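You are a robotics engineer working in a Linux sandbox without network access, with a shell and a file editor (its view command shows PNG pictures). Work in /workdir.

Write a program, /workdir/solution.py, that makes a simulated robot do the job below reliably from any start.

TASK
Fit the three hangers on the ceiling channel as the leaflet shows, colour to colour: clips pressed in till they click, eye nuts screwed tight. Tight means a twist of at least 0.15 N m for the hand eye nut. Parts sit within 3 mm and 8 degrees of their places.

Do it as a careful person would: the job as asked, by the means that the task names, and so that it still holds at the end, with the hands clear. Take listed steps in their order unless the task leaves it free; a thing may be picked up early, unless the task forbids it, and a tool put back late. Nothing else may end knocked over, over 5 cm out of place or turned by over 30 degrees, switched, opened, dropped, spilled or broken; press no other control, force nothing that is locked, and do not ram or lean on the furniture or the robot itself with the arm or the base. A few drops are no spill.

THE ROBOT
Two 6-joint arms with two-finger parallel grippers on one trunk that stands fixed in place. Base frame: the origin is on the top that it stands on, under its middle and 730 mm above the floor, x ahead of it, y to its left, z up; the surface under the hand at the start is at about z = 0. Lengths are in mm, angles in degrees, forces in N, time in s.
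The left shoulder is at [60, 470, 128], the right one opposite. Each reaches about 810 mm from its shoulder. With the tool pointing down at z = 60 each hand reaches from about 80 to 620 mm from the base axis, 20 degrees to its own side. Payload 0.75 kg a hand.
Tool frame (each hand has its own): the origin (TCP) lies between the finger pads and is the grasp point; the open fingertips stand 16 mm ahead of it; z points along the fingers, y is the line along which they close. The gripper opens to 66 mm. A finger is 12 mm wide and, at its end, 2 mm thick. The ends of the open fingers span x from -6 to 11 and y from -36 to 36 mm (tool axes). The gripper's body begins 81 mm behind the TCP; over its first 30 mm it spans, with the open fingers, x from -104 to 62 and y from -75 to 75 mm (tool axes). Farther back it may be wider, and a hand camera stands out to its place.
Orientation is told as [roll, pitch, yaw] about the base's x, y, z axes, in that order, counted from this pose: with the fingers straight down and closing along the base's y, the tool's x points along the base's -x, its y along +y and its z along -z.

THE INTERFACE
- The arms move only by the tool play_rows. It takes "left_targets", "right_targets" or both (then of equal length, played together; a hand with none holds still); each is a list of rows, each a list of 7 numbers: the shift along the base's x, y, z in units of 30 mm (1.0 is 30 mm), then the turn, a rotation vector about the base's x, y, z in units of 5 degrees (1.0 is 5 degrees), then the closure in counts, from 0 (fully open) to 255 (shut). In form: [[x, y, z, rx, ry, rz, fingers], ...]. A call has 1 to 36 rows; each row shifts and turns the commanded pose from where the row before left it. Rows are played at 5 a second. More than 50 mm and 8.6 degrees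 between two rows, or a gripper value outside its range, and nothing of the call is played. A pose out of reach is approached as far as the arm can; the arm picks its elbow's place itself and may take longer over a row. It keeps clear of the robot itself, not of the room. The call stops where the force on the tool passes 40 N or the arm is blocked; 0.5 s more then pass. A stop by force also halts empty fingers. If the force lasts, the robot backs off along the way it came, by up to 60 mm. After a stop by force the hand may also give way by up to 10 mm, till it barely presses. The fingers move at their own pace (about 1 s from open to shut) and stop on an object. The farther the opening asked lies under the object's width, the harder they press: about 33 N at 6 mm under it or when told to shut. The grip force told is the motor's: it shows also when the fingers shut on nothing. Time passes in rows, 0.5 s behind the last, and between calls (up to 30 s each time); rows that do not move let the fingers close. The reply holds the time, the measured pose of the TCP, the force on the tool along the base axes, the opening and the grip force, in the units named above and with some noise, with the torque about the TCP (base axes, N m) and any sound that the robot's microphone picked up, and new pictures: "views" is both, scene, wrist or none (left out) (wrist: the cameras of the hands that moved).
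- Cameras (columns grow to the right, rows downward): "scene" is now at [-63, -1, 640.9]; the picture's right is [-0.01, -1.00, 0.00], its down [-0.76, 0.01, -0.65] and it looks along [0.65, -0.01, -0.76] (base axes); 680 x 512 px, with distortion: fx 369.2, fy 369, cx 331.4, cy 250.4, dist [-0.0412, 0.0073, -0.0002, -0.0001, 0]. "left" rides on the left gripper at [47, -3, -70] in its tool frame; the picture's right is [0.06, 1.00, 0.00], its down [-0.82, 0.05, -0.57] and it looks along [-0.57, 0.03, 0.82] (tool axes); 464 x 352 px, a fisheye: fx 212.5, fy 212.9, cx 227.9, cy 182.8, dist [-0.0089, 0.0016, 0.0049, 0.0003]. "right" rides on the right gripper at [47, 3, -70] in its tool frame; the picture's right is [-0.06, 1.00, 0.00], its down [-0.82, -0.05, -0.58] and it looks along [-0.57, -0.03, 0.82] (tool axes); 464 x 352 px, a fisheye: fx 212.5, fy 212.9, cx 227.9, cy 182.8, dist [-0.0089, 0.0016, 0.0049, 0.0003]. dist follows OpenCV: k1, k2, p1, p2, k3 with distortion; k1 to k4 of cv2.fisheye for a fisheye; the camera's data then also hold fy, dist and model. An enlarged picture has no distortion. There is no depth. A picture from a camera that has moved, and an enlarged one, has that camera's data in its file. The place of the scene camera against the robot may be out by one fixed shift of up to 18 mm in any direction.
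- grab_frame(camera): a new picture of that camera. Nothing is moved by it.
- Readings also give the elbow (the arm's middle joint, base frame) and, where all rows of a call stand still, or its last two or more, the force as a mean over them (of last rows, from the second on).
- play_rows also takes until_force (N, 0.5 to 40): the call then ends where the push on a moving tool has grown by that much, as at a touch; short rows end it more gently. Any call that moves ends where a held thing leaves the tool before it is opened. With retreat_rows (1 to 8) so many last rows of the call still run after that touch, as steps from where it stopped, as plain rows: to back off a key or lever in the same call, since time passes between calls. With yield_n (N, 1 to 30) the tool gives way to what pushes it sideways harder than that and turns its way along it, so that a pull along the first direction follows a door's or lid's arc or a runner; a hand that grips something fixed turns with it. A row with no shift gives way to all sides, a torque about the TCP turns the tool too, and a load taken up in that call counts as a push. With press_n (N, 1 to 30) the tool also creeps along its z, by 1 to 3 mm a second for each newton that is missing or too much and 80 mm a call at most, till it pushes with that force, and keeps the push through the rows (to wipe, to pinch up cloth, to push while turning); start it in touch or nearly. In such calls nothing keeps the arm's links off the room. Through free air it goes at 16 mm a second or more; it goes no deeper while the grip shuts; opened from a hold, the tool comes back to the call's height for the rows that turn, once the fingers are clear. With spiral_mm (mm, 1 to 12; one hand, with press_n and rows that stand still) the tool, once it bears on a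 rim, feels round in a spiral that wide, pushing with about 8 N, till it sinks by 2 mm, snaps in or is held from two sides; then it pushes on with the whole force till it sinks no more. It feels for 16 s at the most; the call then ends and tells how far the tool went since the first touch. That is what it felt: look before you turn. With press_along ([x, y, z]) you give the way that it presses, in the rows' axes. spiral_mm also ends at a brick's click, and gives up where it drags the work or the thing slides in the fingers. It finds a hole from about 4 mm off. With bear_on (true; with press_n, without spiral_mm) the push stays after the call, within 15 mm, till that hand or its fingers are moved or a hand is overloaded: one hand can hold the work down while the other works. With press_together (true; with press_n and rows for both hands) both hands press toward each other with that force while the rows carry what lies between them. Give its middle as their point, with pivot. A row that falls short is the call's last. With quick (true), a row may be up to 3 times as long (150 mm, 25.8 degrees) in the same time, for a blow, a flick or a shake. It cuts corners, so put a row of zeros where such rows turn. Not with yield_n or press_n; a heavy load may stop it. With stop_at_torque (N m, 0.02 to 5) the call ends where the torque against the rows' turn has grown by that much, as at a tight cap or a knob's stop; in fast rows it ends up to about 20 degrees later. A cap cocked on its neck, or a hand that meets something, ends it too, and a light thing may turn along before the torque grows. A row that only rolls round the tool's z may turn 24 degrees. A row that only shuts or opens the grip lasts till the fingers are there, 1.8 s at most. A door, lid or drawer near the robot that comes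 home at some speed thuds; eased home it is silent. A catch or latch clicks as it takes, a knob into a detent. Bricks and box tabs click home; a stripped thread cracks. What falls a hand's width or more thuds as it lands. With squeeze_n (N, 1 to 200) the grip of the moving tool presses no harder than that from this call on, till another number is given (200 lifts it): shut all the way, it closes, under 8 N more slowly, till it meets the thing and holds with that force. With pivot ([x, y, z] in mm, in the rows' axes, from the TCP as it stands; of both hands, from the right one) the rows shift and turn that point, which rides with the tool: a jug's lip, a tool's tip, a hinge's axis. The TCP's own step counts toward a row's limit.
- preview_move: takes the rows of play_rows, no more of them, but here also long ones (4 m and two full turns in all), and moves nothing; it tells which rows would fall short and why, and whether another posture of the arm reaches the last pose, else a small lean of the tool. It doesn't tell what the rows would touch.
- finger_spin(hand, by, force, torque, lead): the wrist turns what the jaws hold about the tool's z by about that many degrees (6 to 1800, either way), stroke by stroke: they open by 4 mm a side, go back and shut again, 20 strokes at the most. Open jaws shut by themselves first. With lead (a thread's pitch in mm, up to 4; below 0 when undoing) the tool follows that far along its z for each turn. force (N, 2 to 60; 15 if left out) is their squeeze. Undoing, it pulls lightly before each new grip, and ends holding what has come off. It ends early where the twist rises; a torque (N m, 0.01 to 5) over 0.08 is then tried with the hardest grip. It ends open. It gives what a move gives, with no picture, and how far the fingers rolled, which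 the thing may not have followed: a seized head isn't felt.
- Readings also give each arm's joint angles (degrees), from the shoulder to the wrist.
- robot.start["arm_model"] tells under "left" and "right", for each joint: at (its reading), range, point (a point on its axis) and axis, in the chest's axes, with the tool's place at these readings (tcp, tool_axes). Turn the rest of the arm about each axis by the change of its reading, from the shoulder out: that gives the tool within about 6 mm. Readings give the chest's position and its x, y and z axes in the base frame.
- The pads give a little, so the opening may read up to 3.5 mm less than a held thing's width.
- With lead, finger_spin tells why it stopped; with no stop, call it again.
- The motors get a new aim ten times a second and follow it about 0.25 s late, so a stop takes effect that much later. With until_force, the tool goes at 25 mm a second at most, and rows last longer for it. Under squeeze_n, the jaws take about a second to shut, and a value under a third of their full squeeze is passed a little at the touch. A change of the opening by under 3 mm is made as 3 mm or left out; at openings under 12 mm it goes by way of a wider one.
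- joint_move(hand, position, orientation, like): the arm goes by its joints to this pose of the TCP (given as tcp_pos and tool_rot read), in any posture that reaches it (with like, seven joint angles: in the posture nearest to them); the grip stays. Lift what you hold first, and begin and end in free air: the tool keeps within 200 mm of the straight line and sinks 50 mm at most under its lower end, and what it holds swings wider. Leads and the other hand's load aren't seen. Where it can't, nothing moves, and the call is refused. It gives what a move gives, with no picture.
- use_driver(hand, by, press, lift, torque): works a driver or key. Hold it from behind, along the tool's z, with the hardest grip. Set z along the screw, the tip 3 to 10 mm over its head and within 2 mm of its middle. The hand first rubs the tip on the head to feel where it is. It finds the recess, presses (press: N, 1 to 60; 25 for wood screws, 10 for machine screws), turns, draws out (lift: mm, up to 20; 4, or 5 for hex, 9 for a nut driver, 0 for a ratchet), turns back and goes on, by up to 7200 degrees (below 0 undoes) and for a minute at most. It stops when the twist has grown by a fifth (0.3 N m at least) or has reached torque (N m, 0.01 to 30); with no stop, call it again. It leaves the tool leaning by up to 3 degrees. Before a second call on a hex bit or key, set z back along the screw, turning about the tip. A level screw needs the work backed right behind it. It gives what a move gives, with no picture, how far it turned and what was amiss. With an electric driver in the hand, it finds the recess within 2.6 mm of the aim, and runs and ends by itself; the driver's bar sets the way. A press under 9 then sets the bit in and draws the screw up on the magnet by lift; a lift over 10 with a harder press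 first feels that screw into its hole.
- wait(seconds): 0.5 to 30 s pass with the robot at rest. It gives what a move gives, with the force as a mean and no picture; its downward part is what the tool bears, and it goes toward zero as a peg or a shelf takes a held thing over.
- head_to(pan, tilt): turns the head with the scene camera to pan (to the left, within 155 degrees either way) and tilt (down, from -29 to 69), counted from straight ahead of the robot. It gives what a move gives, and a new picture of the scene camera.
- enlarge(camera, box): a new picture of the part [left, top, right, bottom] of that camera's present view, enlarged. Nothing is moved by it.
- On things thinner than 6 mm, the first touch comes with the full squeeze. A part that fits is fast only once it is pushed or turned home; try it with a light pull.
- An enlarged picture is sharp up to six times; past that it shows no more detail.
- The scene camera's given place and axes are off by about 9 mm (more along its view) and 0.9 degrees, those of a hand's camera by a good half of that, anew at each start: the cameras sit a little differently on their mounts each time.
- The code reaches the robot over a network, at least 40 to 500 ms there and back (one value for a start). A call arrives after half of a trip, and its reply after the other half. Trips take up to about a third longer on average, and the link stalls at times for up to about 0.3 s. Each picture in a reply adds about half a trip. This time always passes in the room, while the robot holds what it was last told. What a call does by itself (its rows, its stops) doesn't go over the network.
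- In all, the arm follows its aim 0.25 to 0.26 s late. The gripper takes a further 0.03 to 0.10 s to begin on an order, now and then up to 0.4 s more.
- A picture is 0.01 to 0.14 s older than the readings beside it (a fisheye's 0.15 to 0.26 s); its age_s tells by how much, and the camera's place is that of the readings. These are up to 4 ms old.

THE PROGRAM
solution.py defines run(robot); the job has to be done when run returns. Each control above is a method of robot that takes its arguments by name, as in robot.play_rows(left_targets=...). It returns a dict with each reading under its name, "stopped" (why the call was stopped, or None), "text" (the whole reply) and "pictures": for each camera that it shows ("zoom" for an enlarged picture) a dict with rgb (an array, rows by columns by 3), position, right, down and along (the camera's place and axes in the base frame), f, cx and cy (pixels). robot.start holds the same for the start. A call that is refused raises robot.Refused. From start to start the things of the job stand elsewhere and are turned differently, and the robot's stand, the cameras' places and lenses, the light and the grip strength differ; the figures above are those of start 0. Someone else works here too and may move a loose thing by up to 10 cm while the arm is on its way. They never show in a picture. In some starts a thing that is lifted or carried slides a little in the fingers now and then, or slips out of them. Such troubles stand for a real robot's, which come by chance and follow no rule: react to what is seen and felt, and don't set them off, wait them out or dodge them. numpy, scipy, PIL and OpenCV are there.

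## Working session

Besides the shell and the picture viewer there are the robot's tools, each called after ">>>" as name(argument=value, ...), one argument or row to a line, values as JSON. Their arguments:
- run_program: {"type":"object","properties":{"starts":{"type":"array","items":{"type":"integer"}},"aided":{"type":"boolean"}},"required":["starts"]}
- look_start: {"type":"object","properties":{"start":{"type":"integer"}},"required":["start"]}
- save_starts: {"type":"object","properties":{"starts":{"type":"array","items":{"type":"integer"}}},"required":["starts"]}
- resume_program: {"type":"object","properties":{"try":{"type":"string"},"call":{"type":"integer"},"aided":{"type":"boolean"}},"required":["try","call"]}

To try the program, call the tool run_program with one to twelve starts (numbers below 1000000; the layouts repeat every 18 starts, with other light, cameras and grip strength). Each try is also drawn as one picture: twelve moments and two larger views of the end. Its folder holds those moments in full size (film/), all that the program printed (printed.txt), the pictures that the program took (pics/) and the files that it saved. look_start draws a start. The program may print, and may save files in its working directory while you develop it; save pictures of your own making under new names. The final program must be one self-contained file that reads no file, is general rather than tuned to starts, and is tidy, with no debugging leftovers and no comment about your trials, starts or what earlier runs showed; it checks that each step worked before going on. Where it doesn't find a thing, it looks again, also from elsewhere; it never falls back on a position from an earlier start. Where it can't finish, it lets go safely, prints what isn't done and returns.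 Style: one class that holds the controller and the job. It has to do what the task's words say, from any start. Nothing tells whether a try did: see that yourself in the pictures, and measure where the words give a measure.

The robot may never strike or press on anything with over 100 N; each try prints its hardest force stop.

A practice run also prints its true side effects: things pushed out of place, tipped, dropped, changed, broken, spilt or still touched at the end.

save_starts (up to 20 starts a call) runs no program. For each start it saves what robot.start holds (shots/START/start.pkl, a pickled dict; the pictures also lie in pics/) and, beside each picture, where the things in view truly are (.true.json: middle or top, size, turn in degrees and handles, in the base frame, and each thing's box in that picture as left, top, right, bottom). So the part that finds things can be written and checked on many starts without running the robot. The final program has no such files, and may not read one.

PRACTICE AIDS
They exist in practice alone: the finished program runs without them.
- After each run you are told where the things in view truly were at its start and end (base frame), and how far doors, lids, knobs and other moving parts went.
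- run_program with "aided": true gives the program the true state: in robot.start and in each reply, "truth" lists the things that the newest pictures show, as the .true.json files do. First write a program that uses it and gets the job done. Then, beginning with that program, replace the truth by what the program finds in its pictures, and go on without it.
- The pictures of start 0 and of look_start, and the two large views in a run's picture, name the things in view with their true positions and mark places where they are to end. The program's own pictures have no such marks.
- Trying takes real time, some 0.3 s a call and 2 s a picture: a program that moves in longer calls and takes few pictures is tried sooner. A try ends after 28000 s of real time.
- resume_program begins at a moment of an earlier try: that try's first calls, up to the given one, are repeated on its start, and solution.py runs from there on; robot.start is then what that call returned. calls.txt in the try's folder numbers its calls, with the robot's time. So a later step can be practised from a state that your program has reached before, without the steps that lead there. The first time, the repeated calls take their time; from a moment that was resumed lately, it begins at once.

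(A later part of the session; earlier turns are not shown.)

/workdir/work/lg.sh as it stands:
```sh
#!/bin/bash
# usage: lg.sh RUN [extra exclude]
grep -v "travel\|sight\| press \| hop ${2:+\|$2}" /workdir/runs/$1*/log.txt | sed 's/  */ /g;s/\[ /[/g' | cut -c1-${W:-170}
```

```bash
cd /workdir; cat src/a_geom.py src/c_shapes.py
```

```text
"""Fits three acoustic hangers (clip, rubber damper, eye nut) on a ceiling channel."""
from functools import lru_cache
from itertools import islice, product
from types import SimpleNamespace as Record

import cv2
import numpy as np
from scipy.optimize import least_squares
from scipy.spatial.transform import Rotation

# Lengths are in mm and angles in degrees. A pose is a 4 x 4 matrix in the base frame.
EX, EY, EZ = np.eye(3)
DOWN = np.diag([-1.0, 1.0, -1.0])
HANDS = ("right", "left")


# ---------------------------------------------------------------- poses

def turn(axis, angle=1.0):
    return cv2.Rodrigues(np.radians(np.asarray(axis, float) * angle))[0]


def turn_vector(matrix):
    return np.degrees(Rotation.from_matrix(matrix).as_rotvec())


def pose(rotation=np.eye(3), position=(0, 0, 0)):
    result = np.eye(4)
    result[:3, :3], result[:3, 3] = rotation, position
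    return result


def inverse(a):
    return pose(a[:3, :3].T, -a[:3, :3].T @ a[:3, 3])


def carry(a, points):
    return np.asarray(points, float) @ a[:3, :3].T + a[:3, 3]


def shifted(a, shift):
    return pose(a[:3, :3], a[:3, 3] + shift)


def nudged(a, step):
    """The pose shifted by step[:3] and turned about its own origin by step[3:]."""
    return pose(turn(step[3:]) @ a[:3, :3], a[:3, 3] + step[:3])


def gap(a, b):
    """The step that nudges a to b."""
    return np.r_[b[:3, 3] - a[:3, 3], turn_vector(b[:3, :3] @ a[:3, :3].T)]


def norm(v):
    return np.linalg.norm(v, axis=-1)


def unit(v):
    return v / (norm(v)[..., None] + 1e-12)


def angle_between(a, b):
    return np.degrees(np.arccos(np.clip(unit(a) @ unit(b), -1, 1)))


def swing(a, b):
    """The shortest rotation that takes direction a to direction b."""
    return turn(unit(np.cross(a, b)), angle_between(a, b))


def heading(v):
    return np.degrees(np.arctan2(v[1], v[0]))


def wrap(angle, period=360.0):
    return (angle + period / 2) % period - period / 2


def pointing_down(position, yaw=0.0):
    return pose(turn(EZ, yaw) @ DOWN, position)


# ---------------------------------------------------------------- the arms

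SHOULDER = {"left": np.array([60.0, 470.0, 128.0]), "right": np.array([60.0, -470.0, 128.0])}
AXES = np.array([EZ, EY, EY, EZ, EY, EZ])
LINKS = np.array([[0, 0, 0], [59.55, 0, 300], [0, 0, 200], [0, 0, 100], [0, 0, 104.7], [0, 0, 95]], float)
JOINT_LOW = np.array([-170, -100, 20, -165, 12, -171])
JOINT_HIGH = np.array([170, 67, 172, 165, 122, 171])
LINK_MASSES = ((1, (0, 0, 200), 0.8), (2, (0, 0, 100), 0.33), (3, (0, 0, 80), 0.41),
               (4, (0, 0, 60), 0.12), (5, (-15, 0, -20), 0.7))


def link_poses(hand, joints):
    """The poses of the six links and of the tool."""
    rotation, position, poses = np.eye(3), SHOULDER[hand], []
    for axis, link, angle in zip(AXES, LINKS, joints):
        rotation = rotation @ turn(axis, angle)
        poses.append(pose(rotation, position))
        position = position + rotation @ link
    return poses + [pose(rotation, position)]


def forward(hand, joints):
    return link_poses(hand, joints)[-1]


def backward(hand, tool):
    """The joint angles for a tool pose (elbow up, wrist bent forward), or None out of reach."""
    wrist = tool[:3, 3] - (LINKS[4, 2] + LINKS[5, 2]) * tool[:3, 2] - SHOULDER[hand]
    upper, lower = norm(LINKS[1]), LINKS[2, 2] + LINKS[3, 2]
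    crook = np.arctan2(LINKS[1, 0], LINKS[1, 2])
    cosine = (wrist @ wrist - upper ** 2 - lower ** 2) / (2 * upper * lower)
    if abs(cosine) > 1:
        return None
    bend = np.arccos(cosine)
    lift = np.arctan2(norm(wrist[:2]), wrist[2]) - np.arctan2(lower * np.sin(bend), upper + lower * cosine)
    arm = np.degrees([np.arctan2(wrist[1], wrist[0]), lift - crook, bend + crook])
    m = (turn(EZ, arm[0]) @ turn(EY, arm[1] + arm[2])).T @ tool[:3, :3]
    return np.r_[arm, np.degrees([np.arctan2(m[1, 2], m[0, 2]), np.arccos(np.clip(m[2, 2], -1, 1)),
                                  np.arctan2(m[2, 1], -m[2, 0])])]


def gravity_torques(hand, joints):
    links, torques = link_poses(hand, joints), np.zeros(6)
    for link, centre, mass in LINK_MASSES:
        at = carry(links[link], centre)
        for i in range(link + 1):
            arm, axis = at - links[i][:3, 3], links[i][:3, :3] @ AXES[i]
            torques[i] += (axis[1] * arm[0] - axis[0] * arm[1]) * mass * 9.81e-3
    return torques


# ---------------------------------------------------------------- pictures

def make_view(picture):
    u, _, vt = np.linalg.svd(np.array([picture["right"], picture["down"], picture["along"]]).T)
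    told = pose(u @ vt, picture["position"])
    rgb = np.ascontiguousarray(picture["rgb"])
    return Record(rgb=rgb, told=told, pose=told, size=np.array(rgb.shape[1::-1]), model=picture.get("model"),
                  focal=np.array([picture["f"], picture.get("fy", picture["f"])]),
                  centre=np.array([picture["cx"], picture["cy"]]), dist=picture.get("dist"),
                  smooth=cv2.GaussianBlur(rgb.astype(np.float32), (0, 0), 0.9), hidden=None)


def project(view, points):
    local = (np.asarray(points, float) - view.pose[:3, 3]) @ view.pose[:3, :3]
    flat, depth, k = local[..., :2], local[..., 2:], view.dist
    if view.model == "fisheye":
        radius = norm(flat)[..., None] + 1e-9
        angle = np.arctan2(radius, depth)
        flat = flat / radius * angle * np.polyval([k[3], k[2], k[1], k[0], 1], angle ** 2)
    else:
        flat = flat / np.maximum(depth, 1e-3)
        if view.model:
            flat = flat * np.polyval([k[1], k[0], 1], norm(flat)[..., None] ** 2)
    return flat * view.focal + view.centre


def on_plane(view, pixels, height):
    """Where the rays through pixels of an enlarged picture meet a level plane."""
    flat = (np.asarray(pixels, float) - view.centre) / view.focal
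    rays = np.concatenate([flat, np.ones_like(flat[..., :1])], -1) @ view.pose[:3, :3].T
    return view.pose[:3, 3] + rays * (height - view.pose[2, 3]) / rays[..., 2:]


def border_distance(view, pixels):
    return np.minimum(pixels, view.size - 1 - pixels).min(-1)


def sample(image, pixels):
    pixels = np.clip(pixels, -1e4, 1e4).astype(np.float32)
    if pixels.ndim == 2:
        return sample(image, pixels[None])[0]
    return cv2.remap(image, pixels[..., 0], pixels[..., 1], cv2.INTER_LINEAR, borderMode=cv2.BORDER_REPLICATE)


def grid(xs, ys, height):
    x, y = np.meshgrid(xs, ys, indexing="ij")
    return np.stack([x, y, np.full(x.shape, float(height))], -1)


def mosaic(views, points):
    """The colours that the views show at a grid of points, and which of them they show."""
    colours, best = np.zeros(points.shape[:2] + (3,), np.float32), np.zeros(points.shape[:2])
    for view in views:
        pixels = project(view, points)
        inside = border_distance(view, pixels)
        colours[inside > best] = sample(view.smooth, pixels)[inside > best]
        best = np.maximum(best, inside)
    return colours, best > 1


def blur(image, sigma):
    return cv2.GaussianBlur(image.astype(np.float32), (0, 0), sigma)


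def grow(mask, radius):
    disc = cv2.getStructuringElement(cv2.MORPH_ELLIPSE, (2 * radius + 1, 2 * radius + 1))
    return cv2.dilate(mask.astype(np.uint8), disc) > 0


def grain(colours, valid, fine, coarse):
    """The surface's texture, free of its lighting."""
    light = np.log(colours.mean(-1) + 6) * valid
    fine, coarse = (blur(light, s) / (blur(valid, s) + 1e-4) for s in (fine, coarse))
    return ((fine - coarse) * valid).astype(np.float32)


def peak_offset(before, at, after):
    return np.clip(0.5 * (before - after) / (before - 2 * at + after - 1e-9), -0.5, 0.5)


# ---------------------------------------------------------------- shapes, and fitting them to pictures

def circle(count):
    angles = np.arange(count) * 2 * np.pi / count
    return np.c_[np.cos(angles), np.sin(angles), np.zeros(count)]


CORNERS = np.array(list(np.ndindex(2, 2, 2))) * 2.0 - 1


# A shape is a list of solids. A solid's pieces are the corners of the convex bodies that make it up.

def rod(radius, low, high, paint="metal", bore=0.0, floor=-np.inf):
    pieces = np.vstack([circle(16) * radius + EZ * z for z in (low, high)])[None]
    return Record(form="rod", radius=radius, low=low, high=high, paint=paint, bore=bore, floor=floor, pieces=pieces)


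def block(low, high, paint="metal"):
    middle, half = np.add(low, high) / 2, np.abs(np.subtract(high, low)) / 2
    return Record(form="block", middle=middle, half=half, paint=paint, pieces=(middle + CORNERS * half)[None])


def ring(radius, wire, height):
    cuts = np.array([EZ * height + out * radius + wire * np.array([out, -out, EY, -EY])
                     for out in circle(12)[:, [0, 2, 1]]])
    pieces = np.concatenate([cuts, np.roll(cuts, 1, 0)], 1)
    return Record(form="ring", radius=radius, wire=wire, height=height, paint="metal", pieces=pieces)


def corners_of(shape):
    return np.vstack([solid.pieces.reshape(-1, 3) for solid in shape])


def middle_of(shape):
    corners = corners_of(shape)
    return (corners.min(0) + corners.max(0)) / 2


def distance_to(shape, points):
    """How far points in a shape's frame lie outside it; negative inside."""
    x, y, z = np.moveaxis(points, -1, 0)
    off_axis, nearest = np.hypot(x, y), np.inf
    for solid in shape:
        if solid.form == "block":
            beyond = np.abs(points - solid.middle) - solid.half
            distance = norm(np.maximum(beyond, 0)) + np.minimum(beyond.max(-1), 0)
        elif solid.form == "ring":
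            distance = np.hypot(np.hypot(x, z - solid.height) - solid.radius, y) - solid.wire
        else:
            distance = np.maximum(off_axis - solid.radius, np.maximum(solid.low - z, z - solid.high))
            if solid.bore:
                distance = np.maximum(distance, np.minimum(solid.bore - off_axis, z - solid.floor))
        nearest = np.minimum(nearest, distance)
    return nearest


def edges_of(solid, eye):
    """Points on the edges and outlines of a solid as seen from an eye, and the edges' directions."""
    def straight(a, b):
        count = int(min(norm(b - a) / 1.5, 30)) + 1
        return a + (b - a) * ((np.arange(count) + 1.0) / (count + 1))[:, None], np.tile(unit(b - a), (count, 1))

    if solid.form == "block":
        corners = solid.pieces[0]
        return [straight(corners[i], corners[i | bit]) for i in range(8) for bit in (1, 2, 4) if not i & bit]
    if solid.form == "ring":
        out = circle(40)[:, [0, 2, 1]]
        middles, along = out * solid.radius + EZ * solid.height, np.cross(EY, out)
        return [(middles + side * solid.wire * unit(np.cross(along, middles - eye)), along) for side in (-1, 1)]
    rims = [(solid.radius, solid.low), (solid.radius, solid.high)] + [(solid.bore, solid.high)] * bool(solid.bore)
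    edges = [(circle(int(12 + 3 * r)) * r + EZ * z, np.cross(EZ, circle(int(12 + 3 * r)))) for r, z in rims]
    spread = np.degrees(np.arccos(min(solid.radius / (norm(eye[:2]) + 1e-6), 1)))
    for side in (-1, 1):
        foot = turn(EZ, heading(eye) + side * spread) @ EX * solid.radius
        edges.append(straight(foot + EZ * solid.low, foot + EZ * solid.high))
    return edges


def visible_edges(shape, place, view, screens=()):
    """The points of a shape's edges that show in a view, in its own frame, with their directions and solids."""
    eye = carry(inverse(place), view.pose[:3, 3])
    edges = [(p, t, np.full(len(p), i)) for i, solid in enumerate(shape) for p, t in edges_of(solid, eye)]
    points, along, solids = (np.concatenate(column) for column in zip(*edges))
    pixels = project(view, carry(place, points))
    shows = (border_distance(view, pixels) > 3) & (np.abs((unit(points - eye) * along).sum(1)) < 0.93)
    if view.hidden is not None:
        shows &= sample(view.hidden, pixels) == 0
    points, along, solids = points[shows], along[shows], solids[shows]
    rays = points[:, None] + unit(eye - points)[:, None] * np.r_[0.5, 1:8, 8:62:2][:, None]
    shows = distance_to(shape, rays).min(1, initial=1) > -0.15
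    for other, other_place in screens:
        shows &= distance_to(other, carry(inverse(other_place) @ place, rays)).min(1, initial=1) > 0.3
    return points[shows], along[shows], solids[shows]


def find_edges(view, points, along, reach):
    """The picture's edges within reach (mm) of points: their pixels, normals and strengths, and pixels per mm."""
    pixels = project(view, points)
    tangent = unit(project(view, points + 0.5 * along) - pixels)
    normal, scale = tangent[:, ::-1] * [-1, 1], view.focal[0] / np.median(norm(points - view.pose[:3, 3]))
    step = max(0.5, reach * scale / 14)
    offsets = np.arange(-1, 1.001, 1 / np.ceil(reach * scale / step + 2)) * (reach * scale + 2 * step)
    line = pixels[:, None] + normal[:, None] * offsets[:, None]
    profile = np.mean([sample(view.smooth, line + k * max(step, 1) * tangent[:, None]) for k in (-1.5, 0, 1.5)], 0)
    slope = np.gradient(np.log(profile + 12), axis=1)
    shade = slope.mean(-1, keepdims=True)
    strength = np.sqrt(shade[..., 0] ** 2 + 6 * norm(slope - shade) ** 2)
    peaks = (strength[:, 1:-1] >= strength[:, :-2]) & (strength[:, 1:-1] > strength[:, 2:])
    liking = np.minimum(strength[:, 1:-1], 0.12) * peaks / (1 + (offsets[1:-1] / (0.6 * reach * scale)) ** 2)
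    row, i = np.arange(len(points)), liking.argmax(1) + 1
    at = offsets[i] + (offsets[1] - offsets[0]) * peak_offset(*(strength[row, i + k] for k in (-1, 0, 1)))
    return pixels + normal * at[:, None], normal, np.where(liking.max(1) > 0, strength[row, i], 0), scale


def fit_edges(shape, place, looks, spread, reaches, screens=()):
    """Fits a shape to views. Spread is how far its place is trusted: along, then about the base axes.

    Gives the place, and the share of the shape's edges that lie on edges of the pictures."""
    centre = carry(place, middle_of(shape))
    step, share = np.zeros(6), 0.0

    def moved(trial):
        return nudged(pose(position=centre), trial) @ shifted(place, -centre)

    for reach in reaches:
        at, found = moved(step), []
        for view in looks:
            points, along, _ = visible_edges(shape, at, view, screens)
            if len(points) > 8:
                pixels, normals, strength, scale = find_edges(view, carry(at, points), along @ at[:3, :3].T, reach)
                blur_px = max(reach * scale / 4, 0.5)
                found.append((view, points, pixels, normals, np.minimum(strength / 0.04, 1), blur_px, scale))
        if not found:
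            return place, 0.0

        def misses(trial):
            return [((project(view, carry(moved(trial), points)) - pixels) * normals).sum(1)
                    for view, points, pixels, normals, *_ in found]

        def misfit(trial):
            soft = [0.4 * weight * np.sign(miss) * np.sqrt(np.log1p((miss / blur_px) ** 2))
                    for miss, (*_, weight, blur_px, _) in zip(misses(trial), found)]
            return np.concatenate(soft + [trial / spread])

        step = least_squares(misfit, step, x_scale=np.minimum(spread, 1), max_nfev=8, ftol=1e-3).x
        share = np.mean([np.mean((np.abs(miss) < max(0.35 * scale, 0.7)) * weight)
                         for miss, (*_, weight, _, scale) in zip(misses(step), found)])
    return moved(step), share


def silhouette(shape, place, view):
    """A picture of a shape: 1 where it is metal and 2 where it is coloured."""
    picture, eye = np.zeros(view.size[::-1], np.uint8), carry(inverse(place), view.pose[:3, 3])
    for solid in sorted(shape, key=lambda s: -abs(eye[2] - s.pieces[..., 2].mean())):
        for pixels in project(view, carry(place, solid.pieces)):
            hull = cv2.convexHull((np.clip(pixels, -3000, 3000) * 8).astype(np.int32))
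            cv2.fillConvexPoly(picture, hull, 1 if solid.paint == "metal" else 2, shift=3)
    return picture
```

```bash
cd /workdir; cat src/d_parts.py src/d_room.py
```

```text
# ---------------------------------------------------------------- the parts, and finding them

# A part's z is its axis, from its foot up. A seat's x runs along the channel, from the board under the mark's middle.
SHAPES = {
    "clip": [block((-19.75, -16.8, 0.2), (19.75, 16.8, 18.7)), rod(19.35, 18.7, 32.7, "colour", 15.7, 22),
             rod(3.05, 22, 56.7), rod(2.1, 56.7, 57.7)],
    "damper": [rod(15, 2.5, 9.6, "colour"), rod(15, 16.4, 23.5, "colour"), rod(13.7, 0, 26, "colour", 3.6)],
    "nut": [rod(12, 0, 3.1), rod(7, 3.1, 20.9), rod(3.05, 20.9, 51), ring(11.9, 3, 65)]}
SEAT = [block((-12, -12, 1.1), (12, 12, 1.2), "colour")] + [solid for s in (-1, 1) for solid in (
    block((s * 21.25, -8, 1.2), (s * 22.75, 8, 4.2)), block((-45, s * 17.8, 17), (45, s * 22.5, 18)),
    block((-45, s * 21, 0), (45, s * 22.5, 17)))]
COLOURS = ("green", "blue", "red")
STACK = {"clip": 1.2, "damper": 22.0, "nut": 48.0}  # the height of a fitted clip over its seat, and of the others over it
ENTRY = {"clip": 17.0, "damper": 35.7, "nut": 9.7}  # how high over its place a part first meets the hanger
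GRIP_HEIGHT = {"clip": 24, "damper": 29, "nut": 67}
# How a part can rest: its tilt, its roll about its axis, the height of its middle, and the turn that repeats its look.
RESTS = {"clip": ((0, 0, 29, 180), (81, 90, 21, 360), (90, 0, 20, 360)),
         "damper": ((0, 0, 13, 15), (90, 0, 15, 180)),
         "nut": ((0, 0, 40, 180), (97, 90, 7, 360))}


def hanger_shape(count):
    """A clip, with its damper if count is 2."""
    damper = [rod(s.radius, s.low + STACK["damper"], s.high + STACK["damper"], s.paint, s.bore) for s in SHAPES["damper"]]
    return SHAPES["clip"] + damper * (count > 1)


def resting(kind, rest, yaw, middle):
    rotation = turn(EZ, yaw) @ turn(EY, rest[0]) @ turn(EZ, rest[1])
    return pose(rotation, middle - rotation @ middle_of(SHAPES[kind]))


def tilt_of(place):
    return angle_between(place[:3, 2], EZ)


def paint_evidence(colours):
    """For each paint, from -1 to 1, how surely each pixel shows it."""
    r, g, b = np.moveaxis(np.log(colours + 6), -1, 0)
    leads = {"green": 2 * g - r - b - 0.5, "blue": b - r - 0.3, "red": np.minimum(r + b - 2 * g - 0.35, r - b - 0.5),
             "cloth": np.minimum(r - b - 0.95, 0.3 - np.abs(r + b - 2 * g))}
    return {paint: np.clip(lead / 0.15, -1, 1) for paint, lead in leads.items()}


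def edge_field(image, full):
    """Each edge as a vector of twice its angle, of length 1 from a slope of full on."""
    dy, dx = np.gradient(image, axis=(0, 1))
    field = np.stack([(dx * dx - dy * dy).sum(-1), (2 * dx * dy).sum(-1)], -1)
    size = norm(field)[..., None] + 1e-9
    return field / size * np.minimum(np.sqrt(size) / full, 1)


def evidence_in(view, screens):
    """What a close-up shows of the paints, of metal and of edges, but for the known things that screen it."""
    evidence, light = paint_evidence(view.smooth), np.log(view.smooth + 12)
    around = np.log(cv2.medianBlur(view.smooth.astype(np.uint8), 61) + 12.0)
    r, g, b = np.moveaxis(light - around, -1, 0)
    grey = np.clip((b - r) / 0.05 - 1 + np.clip(g / 0.2, 0, 1.5), -1, 1)
    evidence["metal"] = np.minimum(grey, -np.max(list(evidence.values()), 0))
    evidence["edges"] = blur(edge_field(light, 0.12), 0.8)
    for image in evidence.values():
        image[~view.seen] = 0
    for shape, place, colour in screens:
        covered = grow(silhouette(shape, place, view), 2)
        for paint in {"metal", "edges", colour or "metal"}:
            evidence[paint][covered] = 0
    return evidence


def close_up(views, target, half=75):
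    """A picture made from views with one eye, that looks at a target with one pixel to the millimetre."""
    eye = views[0].pose[:3, 3]
    aimed = pose(swing(views[0].pose[:3, 2], target - eye) @ views[0].pose[:3, :3], eye)
    distance, span = norm(target - eye), np.arange(-half, half + 1)
    view = Record(pose=aimed, size=np.array([len(span)] * 2), model=None, dist=None, hidden=None,
                  focal=np.array([distance] * 2), centre=np.array([half, half], float))
    points = carry(aimed, grid(span, span, distance).swapaxes(0, 1))
    view.smooth, view.seen = mosaic(views, points)
    for each in views:
        if each.hidden is not None:
            pixels = project(each, points)
            view.seen &= (sample(each.hidden, pixels) == 0) | (border_distance(each, pixels) < 0)
    view.seen = ~grow(~view.seen, 2)
    return view


def best_rests(view, evidence, kind, colour, board, reach):
    """For each way that a part can rest, the place near the middle of a close-up that explains it best."""
    maps = np.dstack([evidence[colour or "metal"], evidence["metal"], evidence["edges"]]).astype(np.float32)
    maps = cv2.copyMakeBorder(maps, *[reach] * 4, cv2.BORDER_CONSTANT)
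    parts = []
    for rest in RESTS[kind]:
        height = ground(board, carry(view.pose, EZ * view.focal[0])) + rest[2]
        best = Record(kind=kind, colour=colour, on=None, share=-1)
        for yaw in np.arange(0, rest[3], 6 if kind == "nut" else 12):
            picture = silhouette(SHAPES[kind], resting(kind, rest, yaw, on_plane(view, view.centre, height)), view)
            x, y, w, h = cv2.boundingRect(grow(picture, 3).astype(np.uint8))
            picture = picture[y:y + h, x:x + w]
            rim = grow(picture, 3) & ~grow(picture, 1)
            masks = np.dstack([picture == 2, picture == 1]).astype(float)
            outline = edge_field(blur(masks, 0.8), 0.45)
            model = np.dstack([masks[..., 0] - rim * bool(colour), 0.4 * masks[..., 1] - 0.4 * rim, 2.5 * outline])
            scores = cv2.matchTemplate(maps[y:y + h + 2 * reach, x:x + w + 2 * reach], model.astype(np.float32),
                                       cv2.TM_CCORR) / np.abs(model).sum()
            if scores.max() > best.share:
                pixel = np.array(np.unravel_index(scores.argmax(), scores.shape))[::-1] - reach + view.centre
                middle = on_plane(view, pixel, ground(board, on_plane(view, pixel, height)) + rest[2])
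                best.share, best.place = scores.max(), resting(kind, rest, yaw, middle)
        parts.append(best)
    return parts


def refit(views, part, reaches):
    """Fits a resting part to the views' edges. Only a near camera can tell its height."""
    near = norm(views[0].pose[:3, 3] - part.place[:3, 3]) < 300
    lean = 0.7 if tilt_of(part.place) < 3 else 4
    spread = np.array([5, 5, 4 if near else 0.3, lean, lean, 10])
    part.place, edges = fit_edges(SHAPES[part.kind], part.place, views, spread, reaches + (0.8, 0.5) * bool(near))
    return edges


def best_part(views, view, kind, colour, board, screens, known=None):
    """The part's likeliest place near the middle of a close-up, fitted to the views' edges, and how well it fits."""
    evidence = evidence_in(view, screens)
    parts = best_rests(view, evidence, kind, colour, board, 30)
    most = max(part.share for part in parts)
    if known is not None:
        parts.append(Record(kind=kind, colour=colour, on=None, share=most, place=known))
    for part in parts:
        part.fit = part.edges = 0.0
        if part.share > max(most - 0.1, 0.2):
            edges = part.edges = refit(views, part, (3.5, 2, 1.2))
            painted = evidence[colour][silhouette(SHAPES[kind], part.place, view) == 2].mean() if colour else 1
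            part.fit = (edges + part.share) / 2 * np.clip(painted + 0.3, 0, 1)
    return max(parts, key=lambda part: part.fit)


def likeliest(shape, paint, places, view, count):
    """Of many places for a shape, some unlike ones at which it follows a picture's edges and its paint's border best."""
    points, along, _ = visible_edges(shape, places[0], Record(**{**vars(view), "hidden": None}))
    scale = view.focal[0] / norm(carry(places[0], middle_of(shape)) - view.pose[:3, 3])
    field = blur(edge_field(np.log(view.smooth + 12), 0.04) * (view.hidden == 0)[..., None], 0.7 * scale)

    def edges_at(place):
        pixels = project(view, carry(place, points))
        return pixels, unit(project(view, carry(place, points + 0.5 * along)) - pixels)[:, ::-1] * [-1, 1]

    def across(image, pixels, normals):
        return sample(image, pixels + 1.5 * scale * normals) - sample(image, pixels - 1.5 * scale * normals)

    def score(place):
        pixels, normals = edges_at(place)
        x, y = normals.T
        total = (sample(field, pixels) * np.c_[x * x - y * y, 2 * x * y]).sum(1) + border * across(paint, pixels, normals)
        return np.sum(total * (border_distance(view, pixels) > 0))

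    border, best = across(np.float32(silhouette(shape, places[0], view) == 2), *edges_at(places[0])), []
    for place in sorted(places, key=score, reverse=True):
        if len(best) < count and all(norm(carry(place, points) - carry(other, points)).max() > 3.5 for other in best):
            best.append(place)
    return best


def find_grip(shape, colour, grip, view):
    """How a part sits between the fingers, where it may have slid or swung, and how well that fits; in the tool's frame."""
    paint = np.float32(paint_evidence(view.smooth)[colour] / 2 + 0.5 if colour else 0 * view.hidden)
    expected = len(visible_edges(shape, grip, view)[0])

    def fitted_from(place):
        place, share = fit_edges(shape, place, [view], np.array([2, 0.4, 2, 0.7, 2.5, 0.7]), (3, 2, 1.2, 0.8, 0.5))
        share *= min(len(visible_edges(shape, place, view)[0]) / (expected + 1), 1)
        if colour:
            drawn = silhouette(shape, place, view)
            inside, rim = (mask & (view.hidden == 0) for mask in (drawn == 2, grow(drawn, 12) & ~grow(drawn, 3)))
            share *= min(paint[inside].sum() / (inside.sum() + 1) - paint[rim].sum() / (rim.sum() + 1) + 0.1, 1)
        return place, share

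    stayed = fitted_from(grip)
    if stayed[1] > 0.75:
        return stayed
    slides = product(range(-12, 13, 2), range(-8, 23, 3), range(-35, 36, 5))
    places = [grip] + [pose(turn(EY, swung), (x, 0, z)) @ grip for x, z, swung in slides]
    slid = max(map(fitted_from, likeliest(shape, paint, places, view, 8)), key=lambda found: found[1])
    return slid if slid[1] > stayed[1] + 0.08 else stayed


def blobs(mask, points, least):
    """Points spread over the larger patches of a mask."""
    _, labels, stats, _ = cv2.connectedComponentsWithStats(mask.astype(np.uint8))
    seeds = []
    for label in np.nonzero(stats[1:, 4] >= least)[0] + 1:
        patch = points[labels == label]
        while len(patch) >= least:
            seeds.append(patch[norm(patch - patch[norm(patch - patch.mean(0)).argmax()]) < 85].mean(0))
            patch = patch[norm(patch - seeds[-1]) > 48]
    return seeds


def overview_of(views, board, screens):
    """The evidence over the whole place of work, and where each of its pixels lies at a part's height."""
    eye, ahead = views[0].pose[:3, 3], np.mean([on_plane(view, view.size / 2, 28) for view in views], 0)
    overview = close_up(views, ahead, int(0.8 * norm(ahead - eye)))
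    at = on_plane(overview, grid(*[np.arange(overview.size[0])] * 2, 0).swapaxes(0, 1)[..., :2], 28)
    overview.seen &= ((at - eye) @ overview.pose[:3, 2] > 0) & (norm(at - eye) < 2.2 * eye[2])
    x, y, _ = np.moveaxis(carry(inverse(board), at), -1, 0)
    overview.seen &= (beyond_board(board, at) < 220) & ((x < 185) | (np.abs(y) > 240)) & (y > -510)
    return overview, evidence_in(overview, screens), at


def find_parts(views, board, wanted, screens):
    """The loose parts that the scene camera's views show; wanted lists their kinds and colours."""
    _, evidence, at = overview_of(views, board, screens)
    evidence["metal"] = np.minimum(blur(evidence["metal"], 1), 3 * blur(norm(evidence["edges"]), 3) - 1)
    trials = [Record(kind=kind, colour=colour, view=close_up(views, seed), part=None)
              for kind, colour in dict.fromkeys(wanted)
              for seed in blobs(evidence[colour or "metal"] > 0.2, at, 120 if colour else 200)]
    parts, wanted, screens = [], list(wanted), list(screens)
    for colours in (COLOURS, (None,)):
        while True:
            left = [trial for trial in trials if (trial.kind, trial.colour) in wanted and trial.colour in colours]
            for trial in left:
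                trial.part = trial.part or best_part(views, trial.view, trial.kind, trial.colour, board, screens)
            part = max((trial.part for trial in left), key=lambda p: p.fit, default=None)
            if part is None or part.fit < 0.32:
                break
            parts.append(part)
            middle = carry(part.place, middle_of(SHAPES[part.kind]))
            part.views = [max(views, key=lambda view: border_distance(view, project(view, middle)))]
            wanted.remove((part.kind, part.colour))
            screens.append((SHAPES[part.kind], part.place, part.colour))
            for trial in left:
                if norm(trial.part.place[:3, 3] - part.place[:3, 3]) < 80 and trial.colour == part.colour:
                    trial.part = None
    return parts


def find_seats(views, board):
    """The seat in the channel at each coloured mark that shows."""
    points = carry(board, grid(CHANNEL_X + np.arange(-6, 12), np.arange(-175, 175), BOARD_TOP + 1.2))
    evidence, seats = paint_evidence(mosaic(views, points)[0]), {}
    for colour in COLOURS:
        share = np.clip(evidence[colour], 0, 1).mean(0)
        score = np.convolve(share, np.r_[[-1] * 6, [1] * 25, [-1] * 6] / 25, "same")
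        if score.max() > 0.4:
            middle = carry(board, (CHANNEL_X, np.convolve(score, np.ones(5), "same").argmax() - 175, BOARD_TOP))
            seats[colour] = pose(board[:3, :3] @ turn(EZ, 90), middle)
    return seats


def find_leaflet(view, board):
    """The pose of the foot of the leaflet that leans back behind the board; it is less yellow than the table."""
    foot = board @ pose(turn(EY, 19), (BOARD_HALF[0] + 2, 0, 0))
    colours = np.log(mosaic([view], carry(foot, grid(np.arange(30, 90), np.arange(-340, 341), 0)[..., ::-1]))[0] + 6)
    yellow = np.median(colours @ [0, 1.3, -1], 0)
    score = np.convolve(yellow, np.r_[[1] * 20, [-1] * 20, [0] * 371, [-1] * 20, [1] * 20], "valid")
    return foot @ pose(position=(score.argmax() - len(score) // 2) * EY)


def find_cloth(views, board, screens):
    """Blocks that cover the cloth beside the board."""
    _, evidence, at = overview_of(views, board, screens)
    cloth = cv2.erode((evidence["cloth"] > 0).astype(np.uint8), np.ones((7, 7))) > 0
    cells = np.unique(np.round(at[cloth & (beyond_board(board, at) > 0)][:, :2] / 30), axis=0) * 30
    return [[block((x - 15, y - 15, 0), (x + 15, y + 15, 40))] for x, y in cells]


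# ---------------------------------------------------------------- keeping clear of things

FULL_OPENING = 66.0
FINGER = ((16, 4.5, 2), (2, 7, 10), (-36, 12, 36), (-75, 17, 36))  # at each z: half its width, and its thickness
GRIPPER = [block((-24, -75, -111), (24, 75, -72)), block((-112, -25, -138), (-60, 25, -92)),
           block((-60, -20, -125), (24, 20, -95)), block((24, -9, -100), (60, 9, -62)),
           block((-25, -25, -225), (25, 25, -111))]
TABLE = [block((-2000, -2000, -100), (2000, 2000, 0))]
ARM_FOOT, MAST = [rod(105, 0, 25), rod(75, 0, 170)], [rod(60, 0, 700)]
LEAFLET = [block((0, -215, 0), (200, 215, 290))]
# These are given in the board's frame.
BOARD = [block(np.r_[-BOARD_HALF - 3, 0], np.r_[BOARD_HALF + 3, BOARD_TOP])]
CHANNEL = [block((CHANNEL_X + side * x0, y0, BOARD_TOP), (CHANNEL_X + side * x1, y1, top)) for side in (-1, 1)
           for x0, x1, y0, y1, top in ((17.8, 22.5, -180, 180, 33), (0, 22.5, -180, 180, 16.2), (0, 22.5, 180, 191, 30),
                                       (0, 22.5, -191, -180, 30), (22.5, 32, -165, -135, 27), (22.5, 32, -15, 15, 27),
                                       (22.5, 32, 135, 165, 27))]
PEGS = [block((x - 2.5, y - 2.5, 15), (x + 2.5, y + 2.5, 27)) for x, y in ((51, -242), (-8.5, -332.5), (-79, -252))]


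def finger_pieces(opening):
    return [np.array([(x * half, side * (opening / 2 + y * thick), z) for x in (-1, 1) for y in (0, 1) for z, half, thick in cuts])
            for side in (-1, 1) for cuts in zip(FINGER, FINGER[1:])]


def skin(piece, spacing):
    """Points over the faces of a piece with eight corners."""
    corners = piece.reshape(2, 2, 2, 3)
    shares = [np.linspace(0, 1, int(norm(np.diff(corners, axis=i)).max() / spacing) + 2) for i in range(3)]
    points = np.einsum("ia,jb,kc,abcd->ijkd", *[np.c_[1 - share, share] for share in shares], corners)
    inner = np.zeros(points.shape[:3], bool)
    inner[1:-1, 1:-1, 1:-1] = True
    return points[~inner]


@lru_cache(maxsize=None)
def hand_points(opening):
    """Points over the gripper, and the room that each of them needs."""
    points = np.vstack([skin(piece, 5 if piece[:, 2].min() > -40 else 10) for piece in finger_pieces(opening)]
                       + [skin(solid.pieces[0], 14) for solid in GRIPPER])
    return points, np.clip(0.06 * (16 - points[:, 2]), 0, 8)


def finger_mask(view, tool, opening):
    mask = np.zeros(view.size[::-1], np.uint8)
    for piece in finger_pieces(opening):
        pixels = np.clip(project(view, carry(tool, skin(piece, 10))), -5000, 5000)
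        cv2.fillConvexPoly(mask, cv2.convexHull(pixels.astype(np.int32)), 255)
    return grow(mask, int(view.focal[0] / 60)).astype(np.uint8)


def arm_points(hand, joints, opening):
    """Points over the gripper and along the forearm, and the room that each of them needs."""
    links, (points, needs) = link_poses(hand, joints), hand_points(int(opening))
    forearm = np.linspace(links[2][:3, 3], links[4][:3, 3], 8)
    return np.vstack([carry(links[-1], points), forearm]), np.r_[needs, [45] * len(forearm)]


def obstacle(shape, place=np.eye(4), room=2.0):
    corners = carry(place, corners_of(shape))
    return Record(shape=shape, into=inverse(place), room=room, low=corners.min(0), high=corners.max(0))


def clearance(obstacles, points, needs=0.0, most=30.0):
    """By how much points keep farther from the obstacles than they need."""
    needs, least = np.broadcast_to(needs, len(points)), most
    low, high = (points - needs[:, None]).min(0), (points + needs[:, None]).max(0)
    for each in obstacles:
        reach = max(least, 0) + each.room
        if (each.low < high + reach).all() and (each.high > low - reach).all():
            near = (np.maximum(each.low - points, points - each.high).max(1) < needs + reach).nonzero()[0]
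            if len(near):
                distances = distance_to(each.shape, carry(each.into, points[near])) - needs[near]
                least = min(least, distances.min() - each.room)
    return least


def joint_margin(joints):
    return -np.inf if joints is None else np.minimum(joints - JOINT_LOW, JOINT_HIGH - joints).min()


def backed(tool, distance):
    return shifted(tool, -distance * tool[:3, 2])


def raised(hand, joints, height, pull):
    """The joint angles with the wrist lifted and drawn in, and the tool turned as little as may be."""
    tool = shifted(forward(hand, joints), height * EZ)
    for drawn in range(pull, 400, 10):
        found = backward(hand, shifted(tool, turn(EZ, joints[0]) @ EX * -drawn))
        if found is not None and found[2] > min(JOINT_LOW[2] + 8, joints[2] - 0.1):
            if np.abs(found - joints)[[3, 5]].max() > 25:
                found[3:] = joints[3:]
            return np.clip(found, JOINT_LOW, JOINT_HIGH)
    return joints


# ---------------------------------------------------------------- ways to hold the parts

def hold(spin, lean, height, depth, width, gap, flip=0, cost=0.0):
    """A grasp in a part's frame. The jaws close across its axis, and the tool leans on it about that line.

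    The tool's z crosses the axis at the height, by depth ahead of the TCP. The fingers come in with a gap a side."""
    rotation = turn(EZ, spin) @ turn(EY, -lean) @ DOWN @ turn(EZ, flip)
    return Record(tool=pose(rotation, height * EZ - depth * rotation[:, 2]), width=width, opening=width + 2 * gap,
                  cost=cost + 0.4 * max(9 - gap, 0))


def fitting_holds(part):
    """The grasps from above in which a standing part can be fitted."""
    if tilt_of(part.place) > 12:
        return []
    if part.kind == "clip":
        return [hold(spin, 0, 18, 6, 40, gap) for gap in (9, 5) for spin in (90, 270)]
    if part.kind == "damper":
        return [hold(spin, 0, 20, 9, 30, gap) for gap in (10, 5) for spin in range(0, 360, 20)]
    return [hold(spin, 0, 65, 2, 6, 12) for spin in (0, 180)]


def moving_holds(part):
    """The grasps in which a part can be stood up or carried elsewhere. Of each list of values the first is the best."""
    standing, level = tilt_of(part.place) < 30, heading(-part.place[2, :3])
    if part.kind == "nut" and standing:
        spins, leans, heights, depths = (0, 180), (0, 25), (65,), (2,)
    elif part.kind == "nut":
        spins, leans, heights, depths = (level,), (62, 56, 68, 50, 80, 97, 112), (37, 42, 33, 30), (7, 9, 10.5, 11.5, 12.5)
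    elif standing:
        spins, leans, heights, depths = range(0, 360, 90 if part.kind == "clip" else 30), (0, 20, 40), (18,), (6,)
    else:
        spins = (90 * round(level / 90),) if part.kind == "clip" else (level,)
        leans, heights, depths = (45, 52, 38, 60, 70, 81, 96, 110), (15,), (6, 12, 17)
    holds = []
    for spin, flip, gap in product(spins, (0, 180), (10, 5)):
        width = {"clip": 40 if spin % 180 else 38, "damper": 30, "nut": 6}[part.kind]
        for values in product(*map(enumerate, (leans, heights, depths))):
            ranks, (lean, height, depth) = zip(*values)
            holds.append(hold(spin, lean, height, depth, width, gap, flip, 0.6 * sum(ranks)))
    if part.kind == "nut":
        holds = [each for each in holds if carry(each.tool, [(-6, 0, 16), (6, 0, 16)])[:, 2].min() > 23]
    return holds


def stands_up(grasp):
    """Whether the gripper keeps off the ground when the part in this grasp stands."""
    points, needs = hand_points(int(grasp.opening))
    return (carry(grasp.tool, points)[:, 2] - needs).min() > 1


def places_on(kind, rotation, spots):
    """The places, with their costs, of a part that is turned so, in any heading, and stands with its middle over a spot."""
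    lowest, middle = (corners_of(SHAPES[kind]) @ rotation.T)[:, 2].min(), rotation @ middle_of(SHAPES[kind])
    return [(cost, pose(turn(EZ, yaw), spot) @ pose(rotation, -np.r_[middle[:2], lowest]))
            for cost, spot in spots for yaw in range(0, 360, 30)]


def centre_of(part):
    return carry(part.place, middle_of(SHAPES[part.kind]))
```

```bash
cd /workdir; ls runs | tail -20; bash work/lg.sh 032_start10 | head -120
```

```text
025_start1
025_start2
026_start1
027_start1
028_start1
028_start2
029_start3
029_start4
029_start5
029_start6
030_start4
031_start4
032_start10
032_start11
032_start12
032_start2
032_start5
032_start7
032_start8
032_start9
 17 9.3 scan damper red [351. -9.] 0 0.71; damper blue [350. 96.] 1 0.71; damper green [432. 68.] 0 0.71; clip green [228. 154.] 80 0.71; clip blue [454. 245.] 81 0.63; c
 17 9.3 plan clip green stage 1 left 1.7 3.4 [-44. 12. 121. -45. 57. -63.] [-32. 7. 136. -60. 55. 132.] [222. 194. 15.] 
 36 80.2 inspect clip [0.49 0.59 -1.21] tilt 81.0 fit 0.66 edges 0.66 o001
 36 80.2 plan clip green stage 1 left 3.6 3.5 [-46. 12. 120. -41. 56. -65.] [-83. 19. 116. 48. 71. -137.] [250. 194. 15.] 
 43 92.4 closed 39.1 27.9 [1.61 0.29 -0.14 0.12 0.04 0.29] 
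 47 100.3 grip clip [0.91 -0.15 1.14 0.25 3.63 -0.01] 0.80 o002
 52 108.4 set down [-0.79 2.04 0.49 0.7 -0.2 -0.17] 
 54 112.0 plan clip green stage 0 left 0.7 0.8 [-58. 8. 118. 5. 54. -89.] [-66. 35. 74. 4. 70. -66.] [278. 24. 16.] 
 59 118.5 inspect clip [-0.82 0.44 1.13] tilt 0.2 fit 0.80 edges 0.93 o003
 59 118.5 plan clip green stage 0 left 2.0 0.4 [-58. 7. 119. 4. 53. -88.] [-66. 35. 74. 4. 70. -66.] [278. 24. 16.] 
 66 130.4 closed 38.9 28.0 [0.37 0.48 0.89 0.14 -0.1 0.24] 
 70 135.9 grip clip [0.13 0.56 0.8 -0.26 -0.35 -0.07] 0.90 o004
 71 135.9 hanger 0 [0.05 0.4 0.3 -0.02 -0.25 0.07] 0.84 o005
 75 147.4 attempt [0. 0. 0.] [0. 0.05 -15.07 0.03 0.04 -0.23] [0.1, -0.1, 0.1] 
 76 148.6 height -8.7 
 77 150.1 down [0.35 -0.08 2.78 -0.04 -0.08 -0.06] 
 81 154.7 clicked 22 [-0.35 -0.28 1.11 -0.24 0.01 -0.14] 
 85 160.4 DONE clip green @231
 85 160.4 plan clip blue stage 1 left 1.3 7.0 [-46. 21. 106. 52. 48. -97.] [-76. 60. 39. 49. 72. 93.] [362. -86. 15.] 
 90 167.4 inspect clip [-0.68 0.14 0.77] tilt 81.8 fit 0.45 edges 0.64 o006
 90 167.4 plan clip blue stage 1 left 2.6 7.2 [-46. 21. 106. 52. 47. -96.] [-91. 36. 89. 61. 24. 102.] [138. -121. -0.] 
 99 185.5 closed 39.1 27.5 [0.12 -0.29 0.71 0.02 -0.23 -0.18] 
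 104 200.3 grip clip [0.04 0.82 0.93 0.22 0.42 -0.19] 0.75 o007
 130 226.2 set down [1.16 9.72 56.13 -0.03 -0.21 0.42] 
 132 227.5 SETBACK clip blue play_rows was refused: row 1 steps farther than a row can; nothing moved 
 141 227.5 scan damper green [432. 68.] 0 0.72; damper blue [350. 96.] 1 0.72; damper red [351. -9.] 0 0.69; clip red [336. 203.] 81 0.51; nut None [206. -214.] 106 0.63;
 141 227.5 plan clip red stage 1 left 2.1 6.4 [-35. 7. 129. -54. 29. 92.] [-91. 21. 116. 90. 20. 71.] [138. -16. -0.] 
 143 248.9 SETBACK clip red play_rows was refused: row 1 steps farther than a row can; nothing moved 
 152 248.9 scan damper green [432. 67.] 0 0.72; damper blue [350. 96.] 0 0.71; damper red [351. -9.] 0 0.70; clip red [336. 203.] 81 0.50; nut None [206. -214.] 96 0.59; 
 152 248.9 plan clip blue stage 0 right 0.8 1.0 [78. 8. 109. -0. 63. -43.] [60. 24. 94. 0. 62. 60.] [278. -87. 16.] 
 153 248.9 SETBACK clip blue play_rows was refused: row 1 steps farther than a row can; nothing moved 
 162 248.9 scan damper green [432. 67.] 0 0.71; damper blue [350. 96.] 0 0.71; damper red [351. -9.] 0 0.71; clip red [336. 203.] 81 0.50; nut None [206. -214.] 106 0.63;
 162 248.9 plan clip red stage 1 left 2.1 6.4 [-35. 7. 129. -54. 29. 92.] [-91. 21. 116. 90. 20. 71.] [138. -16. -0.] 
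 164 290.3 SETBACK clip red play_rows was refused: row 1 steps farther than a row can; nothing moved 
 173 290.3 scan damper green [432. 67.] 0 0.72; damper blue [350. 96.] 0 0.71; damper red [351. -9.] 0 0.70; clip red [336. 203.] 81 0.50; nut None [206. -214.] 96 0.60; 
 173 290.3 plan clip blue stage 0 right 0.8 1.0 [78. 8. 109. -0. 63. -43.] [60. 24. 94. 0. 62. 60.] [278. -87. 16.] 
 174 290.3 SETBACK clip blue play_rows was refused: row 1 steps farther than a row can; nothing moved 
 183 290.3 scan damper green [432. 67.] 0 0.72; damper blue [350. 96.] 0 0.71; damper red [351. -9.] 0 0.71; clip red [337. 203.] 81 0.49; nut None [206. -214.] 105 0.63;
 183 290.3 plan clip red stage 1 left 2.1 6.4 [-35. 7. 129. -54. 29. 92.] [-91. 21. 116. 90. 20. 71.] [138. -16. -0.] 
 185 329.8 SETBACK clip red play_rows was refused: row 1 steps farther than a row can; nothing moved 
 194 329.8 scan damper blue [350. 96.] 0 0.71; damper green [432. 67.] 0 0.71; damper red [351. -9.] 0 0.69; clip red [336. 203.] 81 0.50; nut None [206. -214.] 96 0.59; 
 194 329.8 plan clip blue stage 0 right 0.8 1.0 [78. 8. 109. -0. 63. -43.] [60. 24. 94. 0. 62. 60.] [278. -87. 16.] 
 195 329.8 SETBACK clip blue play_rows was refused: row 1 steps farther than a row can; nothing moved 
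 204 329.8 scan damper green [432. 68.] 0 0.72; damper blue [350. 96.] 0 0.71; damper red [351. -9.] 0 0.70; clip red [337. 203.] 81 0.49; nut None [206. -214.] 106 0.63;
 204 329.8 plan clip red stage 1 left 2.1 6.4 [-35. 7. 129. -54. 29. 92.] [-91. 21. 116. 90. 20. 71.] [138. -16. -0.] 
 206 368.7 SETBACK clip red play_rows was refused: row 1 steps farther than a row can; nothing moved 
 215 368.7 scan damper green [432. 67.] 0 0.72; damper blue [350. 96.] 0 0.72; damper red [351. -9.] 0 0.70; clip red [336. 203.] 81 0.50; nut None [206. -214.] 96 0.59; 
 215 368.7 plan clip blue stage 0 right 0.8 1.0 [78. 8. 109. -0. 63. -43.] [60. 24. 94. 0. 62. 60.] [278. -87. 16.] 
 216 368.7 SETBACK clip blue play_rows was refused: row 1 steps farther than a row can; nothing moved 
 225 368.7 scan damper green [432. 67.] 0 0.72; damper blue [350. 96.] 0 0.72; damper red [351. -9.] 0 0.69; clip red [336. 203.] 81 0.50; nut None [206. -214.] 96 0.59; 
 225 368.7 plan clip red stage 1 left 2.1 6.4 [-35. 6. 129. -55. 29. 92.] [-91. 21. 116. 90. 20. 71.] [138. -16. -0.] 
 227 411.3 SETBACK clip red play_rows was refused: row 1 steps farther than a row can; nothing moved 
 236 411.3 scan damper green [432. 68.] 0 0.72; damper blue [350. 96.] 1 0.71; damper red [351. -9.] 0 0.70; clip red [336. 203.] 81 0.50; nut None [206. -214.] 105 0.63;
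 236 411.3 plan clip blue stage 0 right 0.8 1.0 [78. 8. 109. -0. 63. -43.] [60. 24. 94. 0. 62. 60.] [278. -87. 16.] 
 237 411.3 SETBACK clip blue play_rows was refused: row 1 steps farther than a row can; nothing moved 
 246 411.3 scan damper green [432. 68.] 0 0.72; damper blue [350. 96.] 0 0.71; damper red [351. -9.] 0 0.70; clip red [336. 203.] 81 0.50; nut None [206. -214.] 95 0.59; 
 246 411.3 plan clip red stage 1 left 2.1 6.4 [-35. 7. 129. -54. 29. 92.] [-91. 21. 116. 90. 20. 71.] [138. -16. -0.] 
 248 452.2 SETBACK clip red play_rows was refused: row 1 steps farther than a row can; nothing moved 
 257 452.2 scan damper green [432. 68.] 0 0.71; damper blue [350. 96.] 0 0.71; damper red [351. -9.] 0 0.70; clip red [336. 203.] 81 0.50; nut None [206. -214.] 96 0.59; 
 260 452.2 WALL 732 cpu 234 rss 446 {'joint_move': (2, 1), 'play_rows': (153, 370), 'head_to': (1, 2), 'enlarge': (91, 72), 'grab_frame': (13, 14)} 
```

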